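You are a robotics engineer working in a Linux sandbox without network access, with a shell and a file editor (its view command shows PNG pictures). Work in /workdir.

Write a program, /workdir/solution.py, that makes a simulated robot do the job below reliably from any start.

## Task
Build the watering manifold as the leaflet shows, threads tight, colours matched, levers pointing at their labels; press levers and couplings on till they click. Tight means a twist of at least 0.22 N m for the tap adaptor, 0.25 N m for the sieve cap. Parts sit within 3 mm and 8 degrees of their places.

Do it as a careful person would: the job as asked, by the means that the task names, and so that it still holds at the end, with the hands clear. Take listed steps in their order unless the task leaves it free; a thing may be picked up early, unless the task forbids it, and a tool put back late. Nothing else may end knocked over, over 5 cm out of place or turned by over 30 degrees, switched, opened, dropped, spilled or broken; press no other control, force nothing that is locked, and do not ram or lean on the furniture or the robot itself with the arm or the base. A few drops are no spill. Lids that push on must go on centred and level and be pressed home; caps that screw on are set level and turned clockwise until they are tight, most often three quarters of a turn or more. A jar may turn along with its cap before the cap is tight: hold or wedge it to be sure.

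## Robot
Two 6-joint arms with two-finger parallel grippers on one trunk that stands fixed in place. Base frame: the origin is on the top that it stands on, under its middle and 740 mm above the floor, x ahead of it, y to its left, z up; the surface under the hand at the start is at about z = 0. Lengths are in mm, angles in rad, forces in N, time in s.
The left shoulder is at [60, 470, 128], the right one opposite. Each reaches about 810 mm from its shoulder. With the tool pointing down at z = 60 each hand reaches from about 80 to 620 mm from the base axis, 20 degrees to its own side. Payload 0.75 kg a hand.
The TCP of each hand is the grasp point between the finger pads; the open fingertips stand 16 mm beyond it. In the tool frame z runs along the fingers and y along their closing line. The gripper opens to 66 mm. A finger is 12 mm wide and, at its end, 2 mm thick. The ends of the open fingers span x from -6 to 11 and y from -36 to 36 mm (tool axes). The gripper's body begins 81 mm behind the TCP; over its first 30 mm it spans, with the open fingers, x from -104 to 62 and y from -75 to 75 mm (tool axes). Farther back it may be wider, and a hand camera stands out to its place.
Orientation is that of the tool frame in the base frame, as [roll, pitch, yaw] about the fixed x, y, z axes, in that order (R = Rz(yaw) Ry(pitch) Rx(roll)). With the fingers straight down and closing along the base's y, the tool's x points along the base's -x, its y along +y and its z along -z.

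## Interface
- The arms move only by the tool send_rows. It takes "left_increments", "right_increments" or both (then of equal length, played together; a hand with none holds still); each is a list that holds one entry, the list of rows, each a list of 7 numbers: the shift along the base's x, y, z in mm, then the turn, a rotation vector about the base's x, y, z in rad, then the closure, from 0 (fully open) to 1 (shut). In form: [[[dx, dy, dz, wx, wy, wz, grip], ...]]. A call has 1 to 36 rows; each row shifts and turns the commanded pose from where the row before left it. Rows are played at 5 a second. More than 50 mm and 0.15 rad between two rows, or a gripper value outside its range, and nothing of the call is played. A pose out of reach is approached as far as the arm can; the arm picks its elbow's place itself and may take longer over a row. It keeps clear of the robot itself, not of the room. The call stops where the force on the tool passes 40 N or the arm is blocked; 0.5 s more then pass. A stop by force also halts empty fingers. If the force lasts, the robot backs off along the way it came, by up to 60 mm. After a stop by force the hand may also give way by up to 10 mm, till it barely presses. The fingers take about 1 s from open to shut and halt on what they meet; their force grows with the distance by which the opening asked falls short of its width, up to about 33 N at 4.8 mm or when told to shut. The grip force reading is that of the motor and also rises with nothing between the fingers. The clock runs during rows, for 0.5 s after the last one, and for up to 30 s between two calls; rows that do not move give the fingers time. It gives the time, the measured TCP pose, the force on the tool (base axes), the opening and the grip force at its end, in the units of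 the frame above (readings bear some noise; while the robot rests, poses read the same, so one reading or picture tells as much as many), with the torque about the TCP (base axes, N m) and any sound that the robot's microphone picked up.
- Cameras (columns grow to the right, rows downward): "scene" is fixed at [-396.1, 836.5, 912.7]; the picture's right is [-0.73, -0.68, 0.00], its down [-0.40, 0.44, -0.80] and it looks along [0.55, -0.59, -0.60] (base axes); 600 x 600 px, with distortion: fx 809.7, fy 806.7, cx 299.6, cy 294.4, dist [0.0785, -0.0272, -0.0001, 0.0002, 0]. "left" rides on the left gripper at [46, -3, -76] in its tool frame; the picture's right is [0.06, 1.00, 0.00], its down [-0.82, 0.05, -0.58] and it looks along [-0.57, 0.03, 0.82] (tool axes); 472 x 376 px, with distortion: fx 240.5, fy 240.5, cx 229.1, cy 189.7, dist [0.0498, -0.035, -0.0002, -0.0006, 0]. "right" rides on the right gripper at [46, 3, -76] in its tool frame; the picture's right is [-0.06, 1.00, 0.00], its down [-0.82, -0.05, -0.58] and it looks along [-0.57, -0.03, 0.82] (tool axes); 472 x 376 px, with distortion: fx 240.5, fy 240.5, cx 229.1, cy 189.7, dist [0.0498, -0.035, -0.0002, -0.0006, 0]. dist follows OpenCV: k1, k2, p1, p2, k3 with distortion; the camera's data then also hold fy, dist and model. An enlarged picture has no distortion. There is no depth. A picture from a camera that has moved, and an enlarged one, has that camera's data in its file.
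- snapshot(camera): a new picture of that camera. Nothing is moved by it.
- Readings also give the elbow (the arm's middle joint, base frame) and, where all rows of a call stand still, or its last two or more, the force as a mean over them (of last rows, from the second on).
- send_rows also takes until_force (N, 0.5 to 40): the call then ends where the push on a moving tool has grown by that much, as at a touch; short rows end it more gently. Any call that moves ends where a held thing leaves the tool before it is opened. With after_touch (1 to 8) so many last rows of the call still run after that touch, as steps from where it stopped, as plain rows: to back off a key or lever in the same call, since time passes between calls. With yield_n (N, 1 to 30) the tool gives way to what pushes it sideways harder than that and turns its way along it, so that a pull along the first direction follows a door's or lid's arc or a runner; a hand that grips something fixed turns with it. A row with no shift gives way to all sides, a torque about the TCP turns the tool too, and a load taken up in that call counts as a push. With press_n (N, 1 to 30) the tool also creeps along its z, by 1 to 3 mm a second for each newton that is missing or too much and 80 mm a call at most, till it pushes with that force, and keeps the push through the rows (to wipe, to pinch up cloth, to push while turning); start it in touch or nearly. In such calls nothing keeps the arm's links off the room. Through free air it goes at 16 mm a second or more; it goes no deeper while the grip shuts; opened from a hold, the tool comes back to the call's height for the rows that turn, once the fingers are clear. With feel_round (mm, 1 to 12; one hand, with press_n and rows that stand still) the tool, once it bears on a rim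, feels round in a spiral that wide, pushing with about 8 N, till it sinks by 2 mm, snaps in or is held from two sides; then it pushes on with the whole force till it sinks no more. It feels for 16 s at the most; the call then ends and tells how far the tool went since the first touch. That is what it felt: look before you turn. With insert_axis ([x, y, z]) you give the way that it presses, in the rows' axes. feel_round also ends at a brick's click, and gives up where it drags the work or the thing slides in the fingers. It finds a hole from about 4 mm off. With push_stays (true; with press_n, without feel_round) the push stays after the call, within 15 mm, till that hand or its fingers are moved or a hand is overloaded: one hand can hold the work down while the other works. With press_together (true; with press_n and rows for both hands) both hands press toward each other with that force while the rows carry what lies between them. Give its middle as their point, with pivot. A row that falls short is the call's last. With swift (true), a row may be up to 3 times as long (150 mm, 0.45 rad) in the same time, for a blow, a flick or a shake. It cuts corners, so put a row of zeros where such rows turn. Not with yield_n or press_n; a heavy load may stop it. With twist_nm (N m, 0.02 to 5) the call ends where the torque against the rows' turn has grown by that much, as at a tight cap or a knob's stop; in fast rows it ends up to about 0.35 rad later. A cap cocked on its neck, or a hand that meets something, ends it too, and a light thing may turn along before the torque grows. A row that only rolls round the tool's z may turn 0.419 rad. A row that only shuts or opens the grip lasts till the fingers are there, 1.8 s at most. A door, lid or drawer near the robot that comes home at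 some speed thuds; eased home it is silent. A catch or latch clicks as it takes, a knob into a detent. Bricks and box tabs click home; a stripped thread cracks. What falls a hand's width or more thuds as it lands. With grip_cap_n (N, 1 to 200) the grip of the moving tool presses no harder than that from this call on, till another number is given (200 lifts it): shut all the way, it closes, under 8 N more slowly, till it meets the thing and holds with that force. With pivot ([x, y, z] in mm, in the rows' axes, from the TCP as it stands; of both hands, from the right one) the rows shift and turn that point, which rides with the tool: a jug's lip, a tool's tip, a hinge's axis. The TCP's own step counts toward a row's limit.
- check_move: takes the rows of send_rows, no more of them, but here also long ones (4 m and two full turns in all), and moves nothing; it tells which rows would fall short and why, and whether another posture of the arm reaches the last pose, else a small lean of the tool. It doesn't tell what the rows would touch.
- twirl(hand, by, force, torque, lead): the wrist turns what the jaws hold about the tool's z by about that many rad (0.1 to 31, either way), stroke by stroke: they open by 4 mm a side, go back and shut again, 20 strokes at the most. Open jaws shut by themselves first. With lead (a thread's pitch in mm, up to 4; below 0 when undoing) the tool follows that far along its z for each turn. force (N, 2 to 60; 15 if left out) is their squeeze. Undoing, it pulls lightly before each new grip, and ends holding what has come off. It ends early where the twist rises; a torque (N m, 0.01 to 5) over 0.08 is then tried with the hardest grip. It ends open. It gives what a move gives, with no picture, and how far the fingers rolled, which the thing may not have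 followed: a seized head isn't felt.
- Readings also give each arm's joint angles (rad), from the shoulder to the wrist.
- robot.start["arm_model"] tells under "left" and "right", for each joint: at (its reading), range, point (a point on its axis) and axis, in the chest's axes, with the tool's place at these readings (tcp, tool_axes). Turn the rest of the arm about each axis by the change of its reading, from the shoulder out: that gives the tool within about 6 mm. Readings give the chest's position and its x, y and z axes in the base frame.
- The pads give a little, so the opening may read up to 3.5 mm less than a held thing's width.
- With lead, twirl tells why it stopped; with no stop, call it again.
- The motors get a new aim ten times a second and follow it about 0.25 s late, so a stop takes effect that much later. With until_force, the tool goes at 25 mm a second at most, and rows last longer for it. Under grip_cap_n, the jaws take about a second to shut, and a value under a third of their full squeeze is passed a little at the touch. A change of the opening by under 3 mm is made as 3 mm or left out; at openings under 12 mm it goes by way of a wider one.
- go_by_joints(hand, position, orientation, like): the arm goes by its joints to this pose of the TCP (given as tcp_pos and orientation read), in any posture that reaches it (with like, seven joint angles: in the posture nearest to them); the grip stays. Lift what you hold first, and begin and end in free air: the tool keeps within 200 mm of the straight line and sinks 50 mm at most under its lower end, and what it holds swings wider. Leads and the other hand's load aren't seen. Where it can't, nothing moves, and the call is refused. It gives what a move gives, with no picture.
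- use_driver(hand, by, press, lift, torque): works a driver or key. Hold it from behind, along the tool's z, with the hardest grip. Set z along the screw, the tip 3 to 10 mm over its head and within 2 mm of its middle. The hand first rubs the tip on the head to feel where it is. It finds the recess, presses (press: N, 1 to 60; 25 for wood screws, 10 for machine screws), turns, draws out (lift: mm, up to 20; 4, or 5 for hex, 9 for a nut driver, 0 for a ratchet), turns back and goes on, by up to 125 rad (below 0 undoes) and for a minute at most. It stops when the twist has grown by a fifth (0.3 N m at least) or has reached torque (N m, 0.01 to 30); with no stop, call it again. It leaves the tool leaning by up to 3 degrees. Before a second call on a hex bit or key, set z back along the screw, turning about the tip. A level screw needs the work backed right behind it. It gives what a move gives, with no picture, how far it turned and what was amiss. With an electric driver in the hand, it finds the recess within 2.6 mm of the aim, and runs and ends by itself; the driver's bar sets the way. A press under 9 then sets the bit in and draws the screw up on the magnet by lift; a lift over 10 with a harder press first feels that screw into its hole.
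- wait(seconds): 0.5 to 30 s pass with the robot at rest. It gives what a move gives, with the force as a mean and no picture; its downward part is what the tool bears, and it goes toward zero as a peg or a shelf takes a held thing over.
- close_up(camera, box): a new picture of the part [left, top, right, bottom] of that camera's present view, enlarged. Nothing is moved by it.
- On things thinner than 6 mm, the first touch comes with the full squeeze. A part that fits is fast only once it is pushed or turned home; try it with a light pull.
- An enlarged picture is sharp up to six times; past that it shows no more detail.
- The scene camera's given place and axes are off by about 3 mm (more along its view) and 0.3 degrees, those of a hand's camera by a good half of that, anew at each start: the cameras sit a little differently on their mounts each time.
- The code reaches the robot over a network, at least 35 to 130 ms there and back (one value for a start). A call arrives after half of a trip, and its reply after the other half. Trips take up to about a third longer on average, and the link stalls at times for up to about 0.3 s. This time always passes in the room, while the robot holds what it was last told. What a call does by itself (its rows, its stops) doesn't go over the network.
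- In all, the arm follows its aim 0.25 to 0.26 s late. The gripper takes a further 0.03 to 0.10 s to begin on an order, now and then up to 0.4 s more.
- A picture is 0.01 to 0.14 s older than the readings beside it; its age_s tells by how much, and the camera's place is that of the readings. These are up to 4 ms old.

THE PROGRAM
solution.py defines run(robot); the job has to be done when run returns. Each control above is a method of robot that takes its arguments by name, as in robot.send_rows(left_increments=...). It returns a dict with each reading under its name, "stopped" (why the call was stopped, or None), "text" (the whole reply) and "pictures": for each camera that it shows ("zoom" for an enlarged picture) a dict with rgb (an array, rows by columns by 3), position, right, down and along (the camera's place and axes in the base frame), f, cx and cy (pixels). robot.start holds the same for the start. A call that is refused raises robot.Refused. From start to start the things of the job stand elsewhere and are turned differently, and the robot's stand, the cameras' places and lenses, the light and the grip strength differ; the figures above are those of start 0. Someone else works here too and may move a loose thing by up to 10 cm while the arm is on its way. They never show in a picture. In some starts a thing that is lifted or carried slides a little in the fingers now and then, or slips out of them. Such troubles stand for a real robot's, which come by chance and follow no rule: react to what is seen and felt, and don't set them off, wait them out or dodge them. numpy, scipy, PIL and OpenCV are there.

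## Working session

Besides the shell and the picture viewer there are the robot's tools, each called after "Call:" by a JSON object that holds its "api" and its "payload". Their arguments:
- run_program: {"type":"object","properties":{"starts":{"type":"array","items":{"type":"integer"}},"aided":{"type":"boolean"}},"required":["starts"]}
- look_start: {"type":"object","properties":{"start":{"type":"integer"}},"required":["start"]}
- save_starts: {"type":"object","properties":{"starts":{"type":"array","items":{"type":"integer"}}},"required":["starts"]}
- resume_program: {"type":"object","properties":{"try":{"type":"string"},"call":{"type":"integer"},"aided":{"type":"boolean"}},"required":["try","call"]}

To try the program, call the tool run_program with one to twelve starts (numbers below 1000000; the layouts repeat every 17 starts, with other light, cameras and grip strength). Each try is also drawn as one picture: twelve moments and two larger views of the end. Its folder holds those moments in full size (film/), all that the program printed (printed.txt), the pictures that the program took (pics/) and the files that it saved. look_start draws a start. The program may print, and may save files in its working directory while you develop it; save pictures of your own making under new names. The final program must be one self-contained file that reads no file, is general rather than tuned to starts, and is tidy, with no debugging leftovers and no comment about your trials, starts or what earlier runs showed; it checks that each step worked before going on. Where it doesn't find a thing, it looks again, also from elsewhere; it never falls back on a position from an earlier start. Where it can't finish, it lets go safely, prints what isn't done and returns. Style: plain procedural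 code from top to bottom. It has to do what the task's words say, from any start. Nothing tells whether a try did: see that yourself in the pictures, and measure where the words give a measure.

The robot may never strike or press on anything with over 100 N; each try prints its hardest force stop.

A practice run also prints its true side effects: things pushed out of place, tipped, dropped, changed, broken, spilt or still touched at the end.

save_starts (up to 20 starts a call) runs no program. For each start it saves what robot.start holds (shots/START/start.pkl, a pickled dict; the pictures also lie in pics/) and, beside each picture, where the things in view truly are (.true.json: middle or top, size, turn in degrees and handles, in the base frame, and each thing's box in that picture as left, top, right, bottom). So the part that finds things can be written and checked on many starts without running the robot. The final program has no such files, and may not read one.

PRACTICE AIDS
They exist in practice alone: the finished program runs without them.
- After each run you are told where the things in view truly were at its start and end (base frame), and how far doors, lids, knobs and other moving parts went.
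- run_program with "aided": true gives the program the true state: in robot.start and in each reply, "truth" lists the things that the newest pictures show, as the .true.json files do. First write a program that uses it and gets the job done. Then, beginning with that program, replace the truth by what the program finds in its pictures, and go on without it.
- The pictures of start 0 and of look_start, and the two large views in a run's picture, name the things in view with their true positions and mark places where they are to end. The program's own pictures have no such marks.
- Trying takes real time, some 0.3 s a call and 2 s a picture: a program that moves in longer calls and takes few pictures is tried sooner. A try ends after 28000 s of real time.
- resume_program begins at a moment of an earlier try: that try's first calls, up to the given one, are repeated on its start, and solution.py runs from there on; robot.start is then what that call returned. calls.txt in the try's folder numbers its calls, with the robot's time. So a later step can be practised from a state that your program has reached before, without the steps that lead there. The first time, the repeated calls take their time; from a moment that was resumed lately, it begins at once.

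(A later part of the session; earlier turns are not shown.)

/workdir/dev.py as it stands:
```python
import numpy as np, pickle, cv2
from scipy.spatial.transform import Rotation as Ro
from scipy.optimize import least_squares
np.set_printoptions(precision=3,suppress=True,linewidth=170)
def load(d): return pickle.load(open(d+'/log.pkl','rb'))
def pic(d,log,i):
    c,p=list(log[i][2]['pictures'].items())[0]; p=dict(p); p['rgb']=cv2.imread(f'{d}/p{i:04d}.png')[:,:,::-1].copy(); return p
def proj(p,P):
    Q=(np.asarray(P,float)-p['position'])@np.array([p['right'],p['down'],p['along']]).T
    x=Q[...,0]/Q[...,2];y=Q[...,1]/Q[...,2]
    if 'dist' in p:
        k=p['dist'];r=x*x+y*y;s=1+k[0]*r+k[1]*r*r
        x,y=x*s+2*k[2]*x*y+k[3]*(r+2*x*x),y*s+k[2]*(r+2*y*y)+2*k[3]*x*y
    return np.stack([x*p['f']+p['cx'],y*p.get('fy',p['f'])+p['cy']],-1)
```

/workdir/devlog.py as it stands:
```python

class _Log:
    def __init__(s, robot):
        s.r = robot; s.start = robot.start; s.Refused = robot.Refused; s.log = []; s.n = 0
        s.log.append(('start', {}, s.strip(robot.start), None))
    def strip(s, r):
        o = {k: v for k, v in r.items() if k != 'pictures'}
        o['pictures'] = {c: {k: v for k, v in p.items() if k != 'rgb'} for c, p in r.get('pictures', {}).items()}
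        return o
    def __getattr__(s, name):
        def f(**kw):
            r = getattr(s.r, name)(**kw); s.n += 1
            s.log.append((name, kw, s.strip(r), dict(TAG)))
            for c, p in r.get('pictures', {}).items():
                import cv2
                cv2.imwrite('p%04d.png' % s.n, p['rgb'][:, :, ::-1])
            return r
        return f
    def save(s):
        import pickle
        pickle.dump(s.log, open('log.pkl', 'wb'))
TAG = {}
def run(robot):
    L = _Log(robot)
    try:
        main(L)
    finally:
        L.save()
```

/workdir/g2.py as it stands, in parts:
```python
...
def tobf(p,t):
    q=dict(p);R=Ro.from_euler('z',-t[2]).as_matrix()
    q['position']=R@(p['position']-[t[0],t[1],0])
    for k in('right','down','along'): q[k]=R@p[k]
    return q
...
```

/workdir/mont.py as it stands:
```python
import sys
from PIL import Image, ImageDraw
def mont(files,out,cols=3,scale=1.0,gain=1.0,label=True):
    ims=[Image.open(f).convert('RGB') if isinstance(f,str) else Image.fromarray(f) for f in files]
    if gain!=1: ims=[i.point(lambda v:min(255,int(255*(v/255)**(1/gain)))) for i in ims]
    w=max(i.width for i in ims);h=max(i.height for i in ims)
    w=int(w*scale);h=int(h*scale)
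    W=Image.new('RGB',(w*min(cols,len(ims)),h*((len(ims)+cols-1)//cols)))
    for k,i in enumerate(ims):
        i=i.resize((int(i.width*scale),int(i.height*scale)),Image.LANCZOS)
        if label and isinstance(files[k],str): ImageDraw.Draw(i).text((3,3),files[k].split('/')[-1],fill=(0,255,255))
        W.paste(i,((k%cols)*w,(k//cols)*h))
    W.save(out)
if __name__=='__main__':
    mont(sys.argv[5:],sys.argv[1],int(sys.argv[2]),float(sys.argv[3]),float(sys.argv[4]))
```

View /workdir/v/a.png

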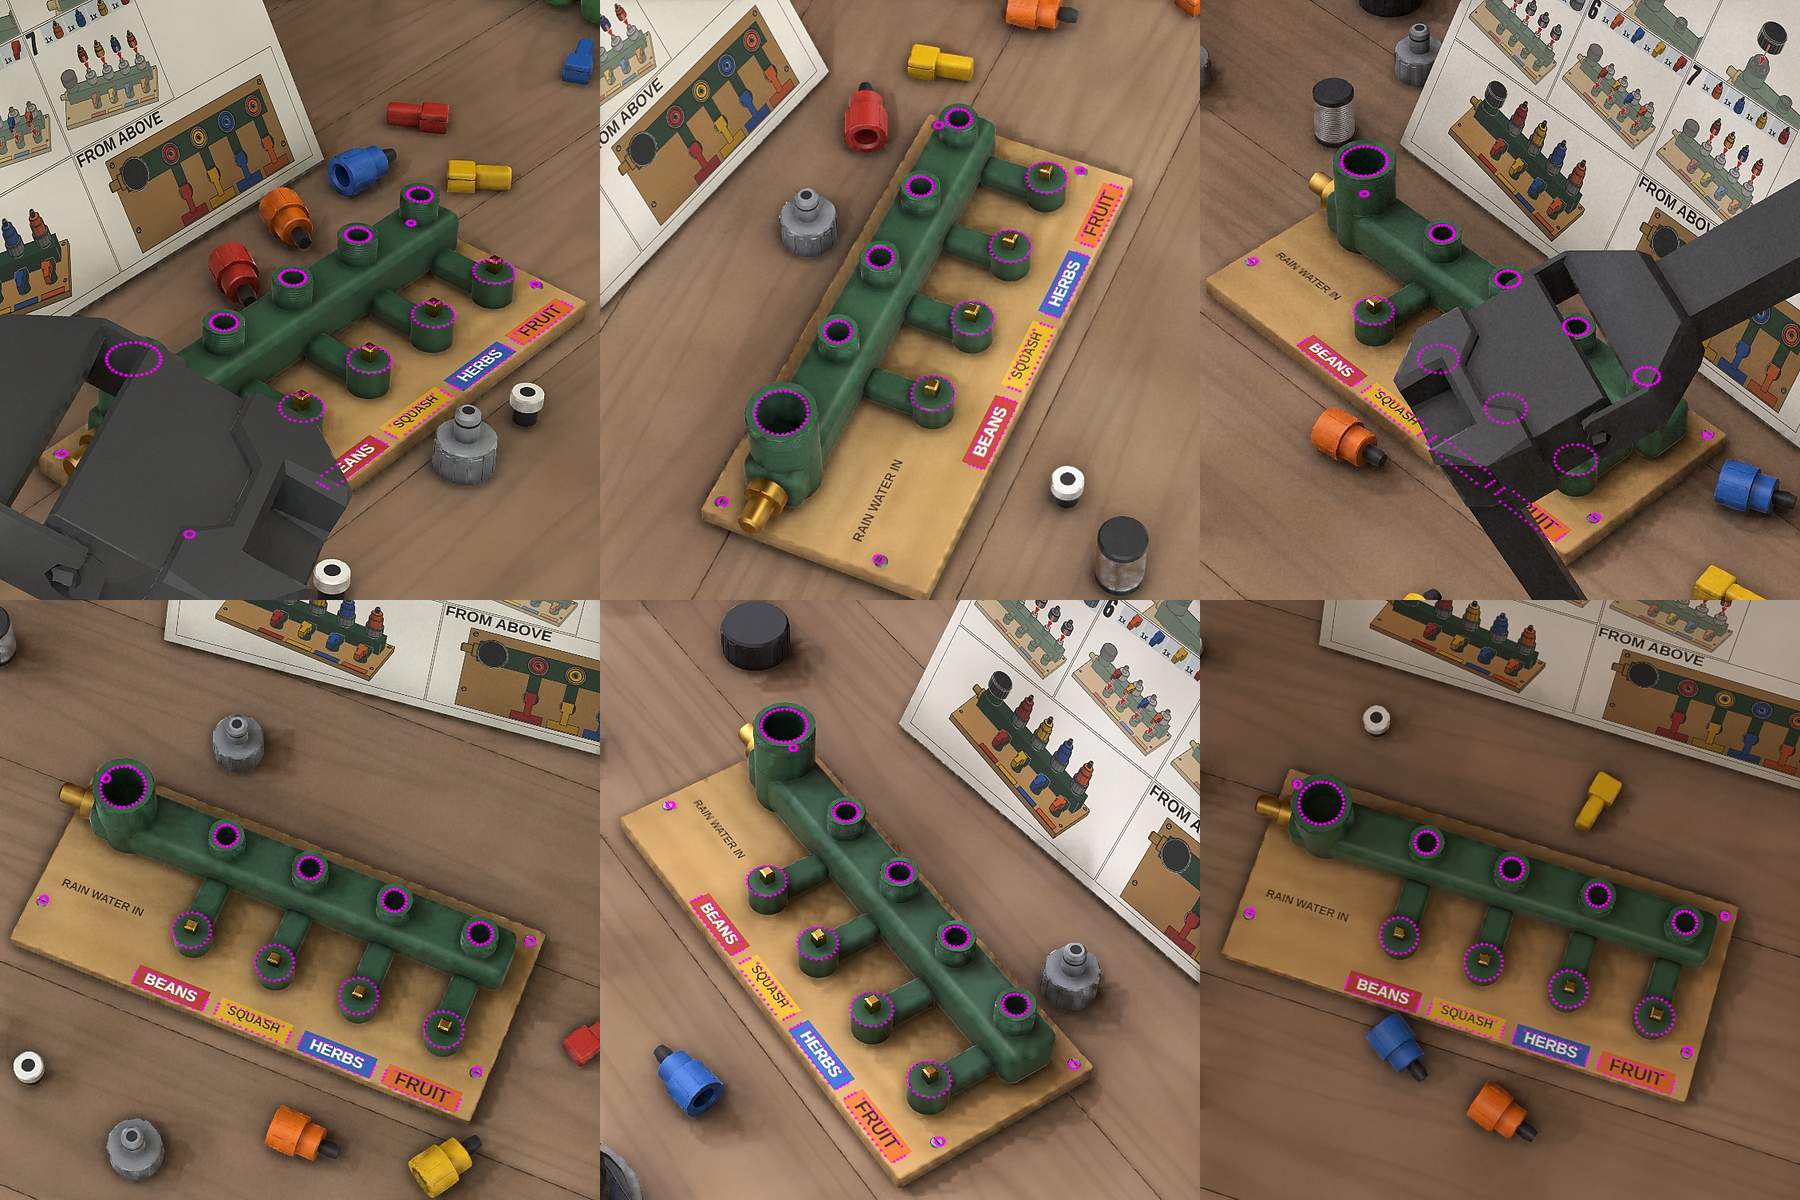

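```bash
cd /workdir; cat > e2.py <<'E'
import numpy as np, cv2
from scipy.spatial.transform import Rotation as Ro
def main(robot):
    st=dict(robot.start)
    cmd={h:[np.array(st[h+'_tcp_pos']),Ro.from_euler('xyz',st[h+'_orientation'])] for h in ('left','right')}
    def go(h,p,R,g=0):
        p0,R0=cmd[h]
        d=np.array(p)-p0; w=(R*R0.inv()).as_rotvec()
        n=int(max(np.linalg.norm(d)/45,np.linalg.norm(w)/0.14))+1
        cmd[h]=[np.array(p,float),R]; TAG.update(h=h,p=np.array(p,float),R=R.as_matrix())
        r=robot.send_rows(**{h+'_increments':[[list(d/n)+list(w/n)+[g]]*n]})
        st.update(r)
        if r['stopped']:
            print(r['stopped']); cmd[h]=[np.array(st[h+'_tcp_pos']),Ro.from_euler('xyz',st[h+'_orientation'])]
        return r
    D=Ro.from_euler('xyz',[np.pi,0,np.pi])
    go('right',[300,-500,330],D);go('left',[300,500,330],D)
    go('right',[130,-780,330],Ro.from_euler('z',-1)*D)
    go('left',[130,780,330],Ro.from_euler('z',1)*D)
    r=robot.snapshot(camera='scene');p=r['pictures']['scene']
    for a in (0,200,400):
        for b in (0,200,400):
            robot.close_up(camera='scene',box=[a,b,a+200,b+200])
    for t in r['truth']:
        if 'box' in t:
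            b=t['box'];u=int(np.clip((b[0]+b[2])/2,50,550));v=int(np.clip((b[1]+b[3])/2,50,550));TAG.update(thing=t)
            robot.close_up(camera='scene',box=[u-50,v-50,u+50,v+50])
E
cat e2.py devlog.py > solution.py
```

```text
(no output)
```

Call:
{"api": "run_program", "payload": {"starts": [6,13,3], "aided": true}}

```text
start 6: the program ran to its end; ended at 11 s after 14 calls; force stops 0; side effects: none; picture: runs/005_start6/film.png
truly, at the start (base frame, mm): check valve middle [315.0, 323.0, 12.0], turned 70.0 degrees; check valve middle [308.0, 525.0, 12.0], turned 119.0 degrees; check valve middle [312.0, 375.0, 12.0], turned 99.0 degrees; check valve middle [403.0, 396.0, 12.0], turned -84.0 degrees; mesh sieve middle [165.0, 263.0, 23.0], turned 172.0 degrees; tap adaptor middle [269.0, 450.0, 22.0], turned 106.0 degrees; red tap lever middle [115.0, -82.0, 8.0], turned 123.0 degrees; tap adaptor middle [415.0, 525.0, 22.0], turned -13.0 degrees; yellow hose coupling middle [363.0, -157.0, 15.0], turned -47.0 degrees; yellow tap lever middle [212.0, -79.0, 8.0], turned -18.0 degrees; tap adaptor middle [450.0, 287.0, 22.0], turned -93.0 degrees; blue hose coupling middle [453.0, -274.0, 15.0], turned -102.0 degrees; blue tap lever middle [342.0, -259.0, 8.0], turned -179.0 degrees; tap adaptor middle [198.0, 443.0, 22.0], turned 65.0 degrees; orange hose coupling middle [431.0, -139.0, 15.0], turned -83.0 degrees; orange tap lever middle [204.0, -276.0, 8.0], turned 102.0 degrees
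truly, at the end (base frame, mm): check valve middle [315.0, 323.0, 12.0], turned 70.0 degrees; check valve middle [308.0, 525.0, 12.0], turned 119.0 degrees; check valve middle [312.0, 375.0, 12.0], turned 99.0 degrees; mesh sieve middle [165.0, 263.0, 23.0], turned 172.0 degrees; tap adaptor middle [269.0, 450.0, 22.0], turned 106.0 degrees; red tap lever middle [115.0, -82.0, 8.0], turned 123.0 degrees; tap adaptor middle [415.0, 525.0, 22.0], turned -13.0 degrees; yellow hose coupling middle [363.0, -157.0, 15.0], turned -47.0 degrees; yellow tap lever middle [212.0, -79.0, 8.0], turned -18.0 degrees; tap adaptor middle [450.0, 287.0, 22.0], turned -93.0 degrees; blue hose coupling middle [453.0, -274.0, 15.0], turned -102.0 degrees; blue tap lever middle [342.0, -259.0, 8.0], turned -179.0 degrees; tap adaptor middle [198.0, 443.0, 22.0], turned 65.0 degrees; orange hose coupling middle [431.0, -139.0, 15.0], turned -83.0 degrees; sieve cap middle [545.0, 551.0, 14.0], turned -141.0 degrees; clay plant pot middle [398.0, 720.0, 70.0], turned -90.0 degrees

start 13: the program ran to its end; ended at 10 s after 14 calls; force stops 0; side effects: none; picture: runs/005_start13/film.png
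truly, at the start (base frame, mm): check valve middle [191.0, 50.0, 12.0], turned -131.0 degrees; check valve middle [225.0, 383.0, 12.0], turned -143.0 degrees; check valve middle [251.0, 555.0, 12.0], turned -160.0 degrees; check valve middle [423.0, 221.0, 12.0], turned 101.0 degrees; mesh sieve middle [61.0, 279.0, 23.0], turned -138.0 degrees; tap adaptor middle [430.0, 107.0, 22.0], turned -81.0 degrees; red hose coupling middle [196.0, -178.0, 15.0], turned 166.0 degrees; red tap lever middle [413.0, -248.0, 8.0], turned 110.0 degrees; tap adaptor middle [422.0, 319.0, 22.0], turned 173.0 degrees; yellow hose coupling middle [389.0, -325.0, 15.0], turned -142.0 degrees; yellow tap lever middle [335.0, -206.0, 8.0], turned 86.0 degrees; tap adaptor middle [289.0, 476.0, 22.0], turned -86.0 degrees; blue hose coupling middle [445.0, 36.0, 15.0], turned 175.0 degrees; blue tap lever middle [168.0, -360.0, 8.0], turned -5.0 degrees; tap adaptor middle [340.0, 315.0, 22.0], turned -177.0 degrees; orange hose coupling middle [406.0, -181.0, 15.0], turned -169.0 degrees
truly, at the end (base frame, mm): check valve middle [191.0, 50.0, 12.0], turned -131.0 degrees; check valve middle [225.0, 383.0, 12.0], turned -143.0 degrees; check valve middle [251.0, 555.0, 12.0], turned -160.0 degrees; check valve middle [423.0, 221.0, 12.0], turned 101.0 degrees; mesh sieve middle [61.0, 279.0, 23.0], turned -138.0 degrees; tap adaptor middle [430.0, 107.0, 22.0], turned -81.0 degrees; red hose coupling middle [196.0, -178.0, 15.0], turned 166.0 degrees; red tap lever middle [413.0, -248.0, 8.0], turned 110.0 degrees; tap adaptor middle [422.0, 319.0, 22.0], turned 173.0 degrees; yellow hose coupling middle [389.0, -325.0, 15.0], turned -142.0 degrees; yellow tap lever middle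 [335.0, -206.0, 8.0], turned 86.0 degrees; tap adaptor middle [289.0, 476.0, 22.0], turned -86.0 degrees; blue hose coupling middle [445.0, 36.0, 15.0], turned 175.0 degrees; blue tap lever middle [168.0, -360.0, 8.0], turned -5.0 degrees; tap adaptor middle [340.0, 315.0, 22.0], turned -177.0 degrees; orange hose coupling middle [406.0, -181.0, 15.0], turned -169.0 degrees

start 3: the program ran to its end; ended at 10 s after 14 calls; force stops 1, the hardest at 42 N; side effects: none; picture: runs/005_start3/film.png
truly, at the start (base frame, mm): check valve middle [414.0, -70.0, 12.0], turned 90.0 degrees; check valve middle [105.0, 40.0, 12.0], turned -47.0 degrees; check valve middle [321.0, 274.0, 12.0], turned -145.0 degrees; check valve middle [139.0, -31.0, 12.0], turned 24.0 degrees; mesh sieve middle [221.0, 305.0, 23.0], turned 113.0 degrees; tap adaptor middle [111.0, -104.0, 22.0], turned -79.0 degrees; red hose coupling middle [127.0, -294.0, 15.0], turned -104.0 degrees; red tap lever middle [280.0, -384.0, 8.0], turned 17.0 degrees; tap adaptor middle [68.0, 311.0, 22.0], turned -177.0 degrees; yellow hose coupling middle [389.0, -238.0, 15.0], turned -65.0 degrees; yellow tap lever middle [254.0, -314.0, 8.0], turned -165.0 degrees; tap adaptor middle [500.0, 283.0, 22.0], turned 31.0 degrees; blue hose coupling middle [398.0, -160.0, 15.0], turned 167.0 degrees; tap adaptor middle [36.0, 105.0, 22.0], turned 157.0 degrees; orange hose coupling middle [369.0, -347.0, 15.0], turned 29.0 degrees; orange tap lever middle [283.0, -448.0, 8.0], turned 107.0 degrees
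truly, at the end (base frame, mm): check valve middle [414.0, -70.0, 12.0], turned 90.0 degrees; check valve middle [105.0, 40.0, 12.0], turned -47.0 degrees; check valve middle [321.0, 274.0, 12.0], turned -145.0 degrees; check valve middle [139.0, -31.0, 12.0], turned 24.0 degrees; mesh sieve middle [221.0, 305.0, 23.0], turned 113.0 degrees; tap adaptor middle [111.0, -104.0, 22.0], turned -79.0 degrees; red hose coupling middle [127.0, -294.0, 15.0], turned -104.0 degrees; red tap lever middle [280.0, -384.0, 8.0], turned 17.0 degrees; tap adaptor middle [68.0, 311.0, 22.0], turned -177.0 degrees; yellow hose coupling middle [389.0, -238.0, 15.0], turned -65.0 degrees; yellow tap lever middle [254.0, -314.0, 8.0], turned -165.0 degrees; tap adaptor middle [500.0, 283.0, 22.0], turned 31.0 degrees; blue hose coupling middle [398.0, -160.0, 15.0], turned 167.0 degrees; tap adaptor middle [36.0, 105.0, 22.0], turned 157.0 degrees; orange hose coupling middle [369.0, -347.0, 15.0], turned 29.0 degrees; orange tap lever middle [283.0, -448.0, 8.0], turned 107.0 degrees
stopped in row 8 (left hand): the force on the tool passed its limit at 42 N (the readings are from after the stop); the commanded pose is now the measured one
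```

```bash
cd /workdir; python3 - <<'E'
s=open('e2.py').read()
s=s.replace("    go('right',[130,-780,330],Ro.from_euler('z',-1)*D)\n    go('left',[130,780,330],Ro.from_euler('z',1)*D)\n","    go('right',[200,-640,330],D)\n    go('left',[200,640,330],D)\n")
s=s.replace("""        if 'box' in t:
            b=t['box'];u=int(np.clip((b[0]+b[2])/2,50,550));v=int(np.clip((b[1]+b[3])/2,50,550));TAG.update(thing=t)
""","""        if 1:
            d=np.array(t['centre'])-p['position'];z=d@p['along'];u=int(np.clip(d@p['right']/z*p['f']+p['cx'],50,550));v=int(np.clip(d@p['down']/z*p['f']+p['cy'],50,550));TAG.update(thing=t)
""").replace("for t in r['truth']:","for t in r['truth']+[dict(name='sieve cap',centre=[545,551,14])]:")
open('e2.py','w').write(s)
E
cat e2.py devlog.py > solution.py
```

```text
(no output)
```

Call:
{"api": "run_program", "payload": {"starts": [6], "aided": true}}

```text
start 6: the program ran to its end; ended at 12 s after 31 calls; force stops 0; side effects: none; picture: runs/006_start6/film.png
truly, at the start (base frame, mm): check valve middle [315.0, 323.0, 12.0], turned 70.0 degrees; check valve middle [308.0, 525.0, 12.0], turned 119.0 degrees; check valve middle [312.0, 375.0, 12.0], turned 99.0 degrees; check valve middle [403.0, 396.0, 12.0], turned -84.0 degrees; mesh sieve middle [165.0, 263.0, 23.0], turned 172.0 degrees; tap adaptor middle [269.0, 450.0, 22.0], turned 106.0 degrees; red tap lever middle [115.0, -82.0, 8.0], turned 123.0 degrees; tap adaptor middle [415.0, 525.0, 22.0], turned -13.0 degrees; yellow hose coupling middle [363.0, -157.0, 15.0], turned -47.0 degrees; yellow tap lever middle [212.0, -79.0, 8.0], turned -18.0 degrees; tap adaptor middle [450.0, 287.0, 22.0], turned -93.0 degrees; blue hose coupling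 middle [453.0, -274.0, 15.0], turned -102.0 degrees; blue tap lever middle [342.0, -259.0, 8.0], turned -179.0 degrees; tap adaptor middle [198.0, 443.0, 22.0], turned 65.0 degrees; orange hose coupling middle [431.0, -139.0, 15.0], turned -83.0 degrees; orange tap lever middle [204.0, -276.0, 8.0], turned 102.0 degrees
truly, at the end (base frame, mm): check valve middle [315.0, 323.0, 12.0], turned 70.0 degrees; check valve middle [308.0, 525.0, 12.0], turned 119.0 degrees; check valve middle [312.0, 375.0, 12.0], turned 99.0 degrees; check valve middle [403.0, 396.0, 12.0], turned -84.0 degrees; mesh sieve middle [165.0, 263.0, 23.0], turned 172.0 degrees; tap adaptor middle [269.0, 450.0, 22.0], turned 106.0 degrees; red hose coupling middle [156.0, -339.0, 15.0], turned -166.0 degrees; red tap lever middle [115.0, -82.0, 8.0], turned 123.0 degrees; tap adaptor middle [415.0, 525.0, 22.0], turned -13.0 degrees; yellow hose coupling middle [363.0, -157.0, 15.0], turned -47.0 degrees; yellow tap lever middle [212.0, -79.0, 8.0], turned -18.0 degrees; tap adaptor middle [450.0, 287.0, 22.0], turned -93.0 degrees; blue hose coupling middle [453.0, -274.0, 15.0], turned -102.0 degrees; blue tap lever middle [342.0, -259.0, 8.0], turned -179.0 degrees; tap adaptor middle [198.0, 443.0, 22.0], turned 65.0 degrees; orange hose coupling middle [431.0, -139.0, 15.0], turned -83.0 degrees
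```

```bash
cd /workdir; cat > t.py <<'E'
from dev import *
from mont import mont
d='runs/006_start6';log=load(d);ims=[]
for i,l in enumerate(log):
    if l[3] and 'thing' in l[3]:
        p=pic(d,log,i);t=l[3]['thing'];u=proj(p,t['centre']).astype(int);s=p['f']/((np.array(t['centre'])-p['position'])@p['along'])
        M=np.array([[8/s,0,200-8/s*u[0]],[0,8/s,240-8/s*u[1]]]);im=cv2.warpAffine(p['rgb'],M,(400,480),flags=cv2.INTER_CUBIC)
        e=np.array(t['centre'])-p['position'];el=np.degrees(np.arcsin(-e[2]/np.linalg.norm(e)))
        cv2.putText(im,f'{i} el {el:.0f}',(5,20),0,.6,(0,255,255));ims.append(im)
        print(i,t['name'],t.get('size'))
mont([ims[k] for k in (0,4,5,6,8,9,10,11,12,15)],'v/a.png',5,.9,1.3)
E
python3 t.py
```

```text
15 check valve [21.0, 21.0, 23.0]
16 check valve [21.0, 21.0, 23.0]
17 check valve [21.0, 21.0, 23.0]
18 check valve [21.0, 21.0, 23.0]
19 mesh sieve [31.0, 31.0, 46.0]
20 tap adaptor [38.0, 38.0, 43.0]
21 red hose coupling [30.0, 30.0, 50.0]
22 red tap lever [20.0, 46.0, 16.0]
23 tap adaptor [38.0, 38.0, 43.0]
24 yellow hose coupling [30.0, 30.0, 50.0]
25 yellow tap lever [20.0, 46.0, 16.0]
26 tap adaptor [38.0, 38.0, 43.0]
27 blue hose coupling [30.0, 30.0, 50.0]
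28 blue tap lever [20.0, 46.0, 16.0]
29 tap adaptor [38.0, 38.0, 43.0]
30 orange hose coupling [30.0, 30.0, 50.0]
31 sieve cap None
```

View /workdir/v/a.png

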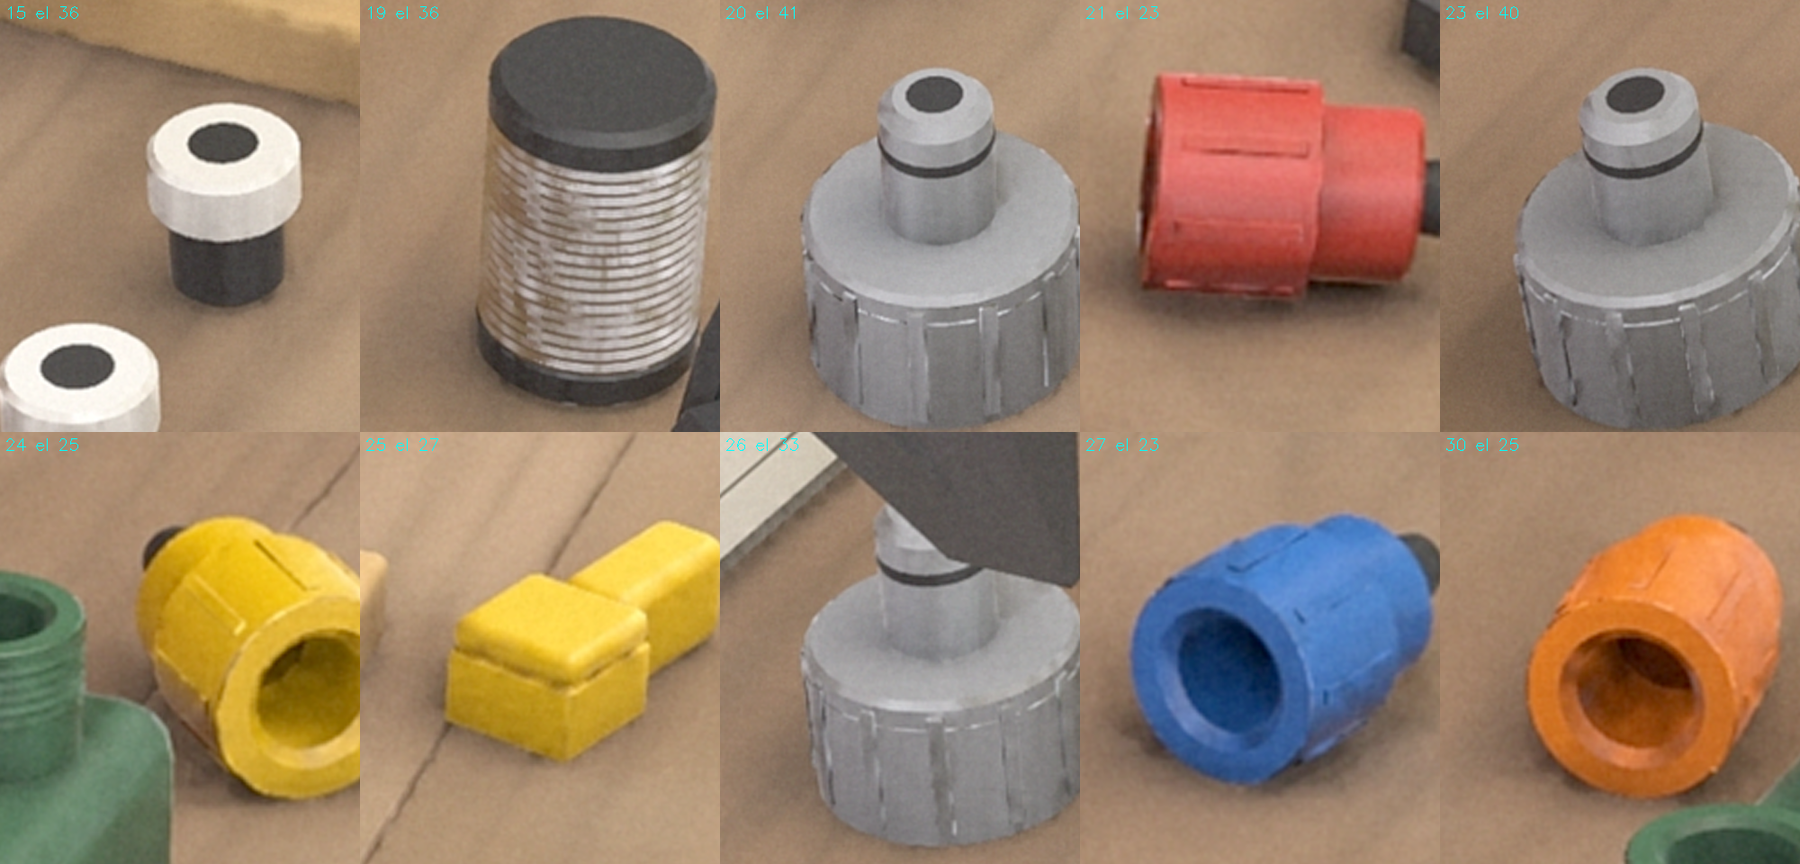

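```bash
cd /workdir; cat > t.py <<'E'
from dev import *
import json
def at(p,P):
    u=proj(p,np.array(P,float));k=(u[:,0]>2)&(u[:,0]<p['rgb'].shape[1]-3)&(u[:,1]>2)&(u[:,1]<p['rgb'].shape[0]-3)
    return p['rgb'][u[k,1].round().astype(int),u[k,0].round().astype(int)].astype(float)
def lab(c): 
    l=np.log(c+1);return np.stack([l.mean(-1),l[...,0]-l[...,1],l[...,2]-l[...,1]],-1)
for s in range(17):
    st=pickle.load(open(f'shots/{s}/start.pkl','rb'));o=[]
    for c,p in st['pictures'].items():
        X,Y=np.meshgrid(np.arange(100,480,10),np.arange(-500,500,10));P=np.c_[X.ravel(),Y.ravel(),0*X.ravel()];P=P[(P-p['position'])@p['along']>150]
        L=lab(at(p,P));k=(L[:,1]>.15)&(L[:,1]<.42)&(L[:,2]>-.38)&(L[:,2]<-.08)
        m=np.median(L[k],0);o.append(f"{c[0]} {np.exp(np.percentile(L[k,0],[5,50,95])).round()} {m[1]:.2f} {m[2]:.2f}")
        if c!='scene':
            f=lab(p['rgb'][250:300,20:80].reshape(-1,3).astype(float).mean(0));o[-1]+=f" fing {np.exp(f[0]):.0f} {f[1]:.2f} {f[2]:.2f}"
    print(s,' | '.join(o))
print(load('runs/004_start0')[17][2]['pictures'])
E
python3 t.py
```

```text
0 s [ 70. 101. 117.] 0.23 -0.27 | r [ 53.  92. 108.] 0.25 -0.27 fing 45 0.00 -0.19 | l [ 56.  95. 113.] 0.25 -0.28 fing 48 0.04 -0.07
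1 s [ 82. 122. 137.] 0.21 -0.24 | r [ 67. 119. 138.] 0.26 -0.25 fing 61 0.18 -0.08 | l [ 70. 119. 135.] 0.21 -0.23 fing 50 0.03 -0.02
2 s [ 67.  98. 117.] 0.23 -0.26 | r [ 58.  98. 118.] 0.24 -0.27 fing 62 0.08 -0.23 | l [ 73. 129. 151.] 0.23 -0.27 fing 69 0.08 -0.04
3 s [ 74. 107. 131.] 0.22 -0.21 | r [ 54.  89. 102.] 0.27 -0.23 fing 46 0.17 -0.07 | l [ 67. 106. 136.] 0.20 -0.21 fing 68 -0.00 -0.01
4 s [ 68. 114. 143.] 0.24 -0.23 | r [ 54.  86. 105.] 0.27 -0.25 fing 53 0.18 -0.11 | l [ 56.  94. 123.] 0.24 -0.21 fing 42 0.03 0.01
5 s [ 75. 114. 129.] 0.21 -0.24 | r [ 83. 119. 131.] 0.22 -0.23 fing 63 -0.05 -0.18 | l [ 71. 111. 132.] 0.19 -0.20 fing 50 0.01 -0.01
6 s [ 74. 108. 124.] 0.25 -0.26 | r [ 52.  89. 108.] 0.26 -0.26 fing 47 -0.15 -0.21 | l [ 73. 112. 131.] 0.22 -0.24 fing 69 0.03 -0.06
7 s [ 82. 132. 152.] 0.22 -0.21 | r [100. 175. 185.] 0.21 -0.20 fing 95 0.07 -0.09 | l [ 99. 164. 188.] 0.22 -0.22 fing 84 0.02 -0.02
8 s [ 68.  98. 109.] 0.25 -0.26 | r [ 51. 100. 113.] 0.30 -0.29 fing 57 0.23 -0.19 | l [ 60.  91. 105.] 0.22 -0.23 fing 33 0.03 -0.03
9 s [ 54.  88. 108.] 0.29 -0.28 | r [ 29.  83. 110.] 0.28 -0.28 fing 45 0.21 -0.18 | l [ 59. 105. 134.] 0.28 -0.26 fing 41 0.10 -0.03
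10 s [ 65. 104. 126.] 0.26 -0.24 | r [ 53.  88. 100.] 0.25 -0.23 fing 50 0.16 -0.11 | l [ 49.  96. 111.] 0.27 -0.27 fing 44 0.06 -0.07
11 s [ 92. 125. 141.] 0.22 -0.25 | r [ 68. 116. 135.] 0.24 -0.26 fing 63 0.13 -0.14 | l [ 78. 114. 138.] 0.18 -0.21 fing 49 0.01 -0.02
12 s [ 82. 120. 132.] 0.30 -0.31 | r [ 79. 127. 141.] 0.23 -0.28 fing 77 0.02 -0.21 | l [ 67. 107. 121.] 0.26 -0.30 fing 50 0.07 -0.12
13 s [ 77. 109. 126.] 0.23 -0.27 | r [ 50.  87. 104.] 0.26 -0.27 fing 39 0.04 -0.08 | l [ 55. 112. 142.] 0.28 -0.27 fing 52 0.10 -0.11
14 s [ 69. 102. 117.] 0.26 -0.23 | r [114. 147. 161.] 0.24 -0.22 fing 80 0.17 -0.18 | l [ 65. 104. 122.] 0.22 -0.22 fing 32 0.04 -0.04
15 s [ 91. 124. 143.] 0.21 -0.22 | r [122. 150. 164.] 0.21 -0.24 fing 64 0.28 -0.07 | l [ 96. 156. 179.] 0.24 -0.26 fing 80 0.05 -0.05
16 s [ 89. 116. 137.] 0.21 -0.25 | r [ 88. 134. 148.] 0.25 -0.27 fing 74 0.18 -0.14 | l [ 69.  99. 118.] 0.23 -0.27 fing 45 0.05 -0.06
{'zoom': {'position': array([240.9,  32.5, 202.2]), 'right': array([-0.802,  0.597,  0.005]), 'down': array([0.497, 0.663, 0.56 ]), 'along': array([ 0.331,  0.451, -0.829]), 'f': 236.6, 'cx': 227.5, 'cy': 189.8, 'age_s': 0.04}}
```

```bash
cd /workdir; cat > t.py <<'E'
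from dev import *
from g2 import tobf
B={0:(357.3,-94.5,0),1:(360.5,-96.3,0),4:(309.9,-131.2,0),5:(360.5,3.7,0),7:(311,62,.006),9:(363,-94.6,0)}
def lab(c): 
    l=np.log(c+4);return np.stack([np.log(c.mean(-1)+4),l[...,0]-l[...,1],l[...,2]-l[...,1]],-1)
import json
for s in (1,5,7,9):
    d=f'runs/004_start{s}';log=load(d);p=tobf(pic(d,log,4),B[s]);im=cv2.blur(p['rgb'].astype(np.float32),(3,3))
    def at(P): u=proj(p,P).round().astype(int);return lab(im[u[1],u[0]])
    t=at([-150,180,0]);print(s,'table',t)
    o=''
    for n,P in dict(board=[-95,180,10],board2=[-50,0,10],red=[-106,97.5+25,10],yel=[-106,32.5+25,10],blue=[-106,-32.5+25,10],orange=[-106,-97.5+25,10],green=[0,0,46],ring=[0,177.5+18.5,80],bore=[0,177.5,80],stem=[-65,32.5,42],brass=[0,222,34]).items():
        v=at(P);o+=f'{n} {np.exp(v[0]-t[0]):.2f},{v[1]:.2f},{v[2]:.2f}; '
    print(o)
im=cv2.imread('v/a.png')[:,:,::-1].astype(float);im=255*(im/255)**1.3;im=cv2.blur(im,(5,5))
t=lab(im[380,60])
print('table',t)
for n,(u,v) in dict(whitetop=(170,150),whiteside=(230,215),dot=(222,142),vstem=(225,275),sievetop=(600,70),mesh=(620,280),meshrust=(520,250),greytop=(1030,220),greyside=(960,370),greydark=(1040,350),red=(1230,180),red2=(1360,250),redlow=(1230,275),yel=(550,620),yel2=(500,710),yel3=(610,720),blue=(1300,580),blue2=(1300,700),blueb=(1230,680),org=(1660,570),org2=(1740,650),orgb=(1620,700),shadow=(1250,310),shadow2=(1170,750)).items():
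    c=lab(im[v,u]);print(f'{n} {np.exp(c[0]-t[0]):.2f},{c[1]:.2f},{c[2]:.2f}',end='; ')
E
python3 t.py
```

```text
1 table [ 4.917  0.196 -0.221]
board 1.19,0.22,-0.42; board2 0.89,0.23,-0.43; red 0.88,0.95,-0.12; yel 1.28,0.19,-1.08; blue 0.93,-0.50,0.52; orange 1.08,0.61,-0.72; green 0.54,-0.42,-0.32; ring 0.56,-0.39,-0.31; bore 0.27,-0.44,-0.27; stem 0.49,0.15,-0.66; brass 0.61,0.38,-0.89; 
5 table [ 4.72   0.202 -0.223]
board 1.25,0.22,-0.45; board2 0.88,0.24,-0.43; red 1.91,0.13,-0.03; yel 1.28,0.21,-1.06; blue 1.43,-0.13,0.22; orange 1.16,0.61,-0.62; green 0.62,-0.40,-0.29; ring 0.25,-0.47,-0.34; bore 0.16,-0.40,-0.43; stem 0.32,-0.03,-0.66; brass 0.92,0.26,-0.79; 
7 table [ 4.958  0.195 -0.182]
board 1.20,0.23,-0.39; board2 0.82,0.26,-0.42; red 0.96,0.77,-0.05; yel 1.23,0.21,-1.01; blue 0.99,-0.45,0.52; orange 1.13,0.56,-0.62; green 0.60,-0.33,-0.22; ring 0.09,-0.48,-0.56; bore 0.10,-0.59,-0.51; stem 0.87,0.10,-0.41; brass 1.50,0.06,-0.43; 
9 table [ 4.543  0.283 -0.252]
board 1.21,0.29,-0.50; board2 0.93,0.32,-0.48; red 1.00,0.72,-0.34; yel 1.28,0.29,-0.85; blue 1.06,0.04,0.16; orange 1.29,0.39,-0.51; green 0.55,-0.30,-0.36; ring 0.64,-0.25,-0.29; bore 0.21,-0.23,-0.39; stem 0.60,0.32,-0.88; brass 0.95,0.35,-0.96; 
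table [ 4.175  0.055 -0.033]
whitetop 3.63,0.04,-0.07; whiteside 2.92,0.05,-0.05; dot 0.87,0.04,-0.05; vstem 0.71,0.08,-0.03; sievetop 0.94,-0.01,-0.06; mesh 1.85,0.09,-0.08; meshrust 1.64,0.15,-0.12; greytop 2.42,0.00,0.00; greyside 1.49,0.02,-0.01; greydark 1.33,0.05,-0.01; red 2.00,0.89,-0.06; red2 1.04,1.24,-0.26; redlow 0.81,0.99,-0.15; yel 2.72,0.19,-1.29; yel2 1.54,0.33,-2.12; yel3 1.73,0.30,-1.58; blue 2.07,-0.50,0.51; blue2 1.27,-0.63,0.60; blueb 0.62,-1.29,0.77; org 1.96,0.72,-1.08; org2 2.04,0.67,-0.65; orgb 0.66,1.00,-2.10; shadow 0.74,0.29,-0.21; shadow2 0.99,-0.09,0.38; 
```

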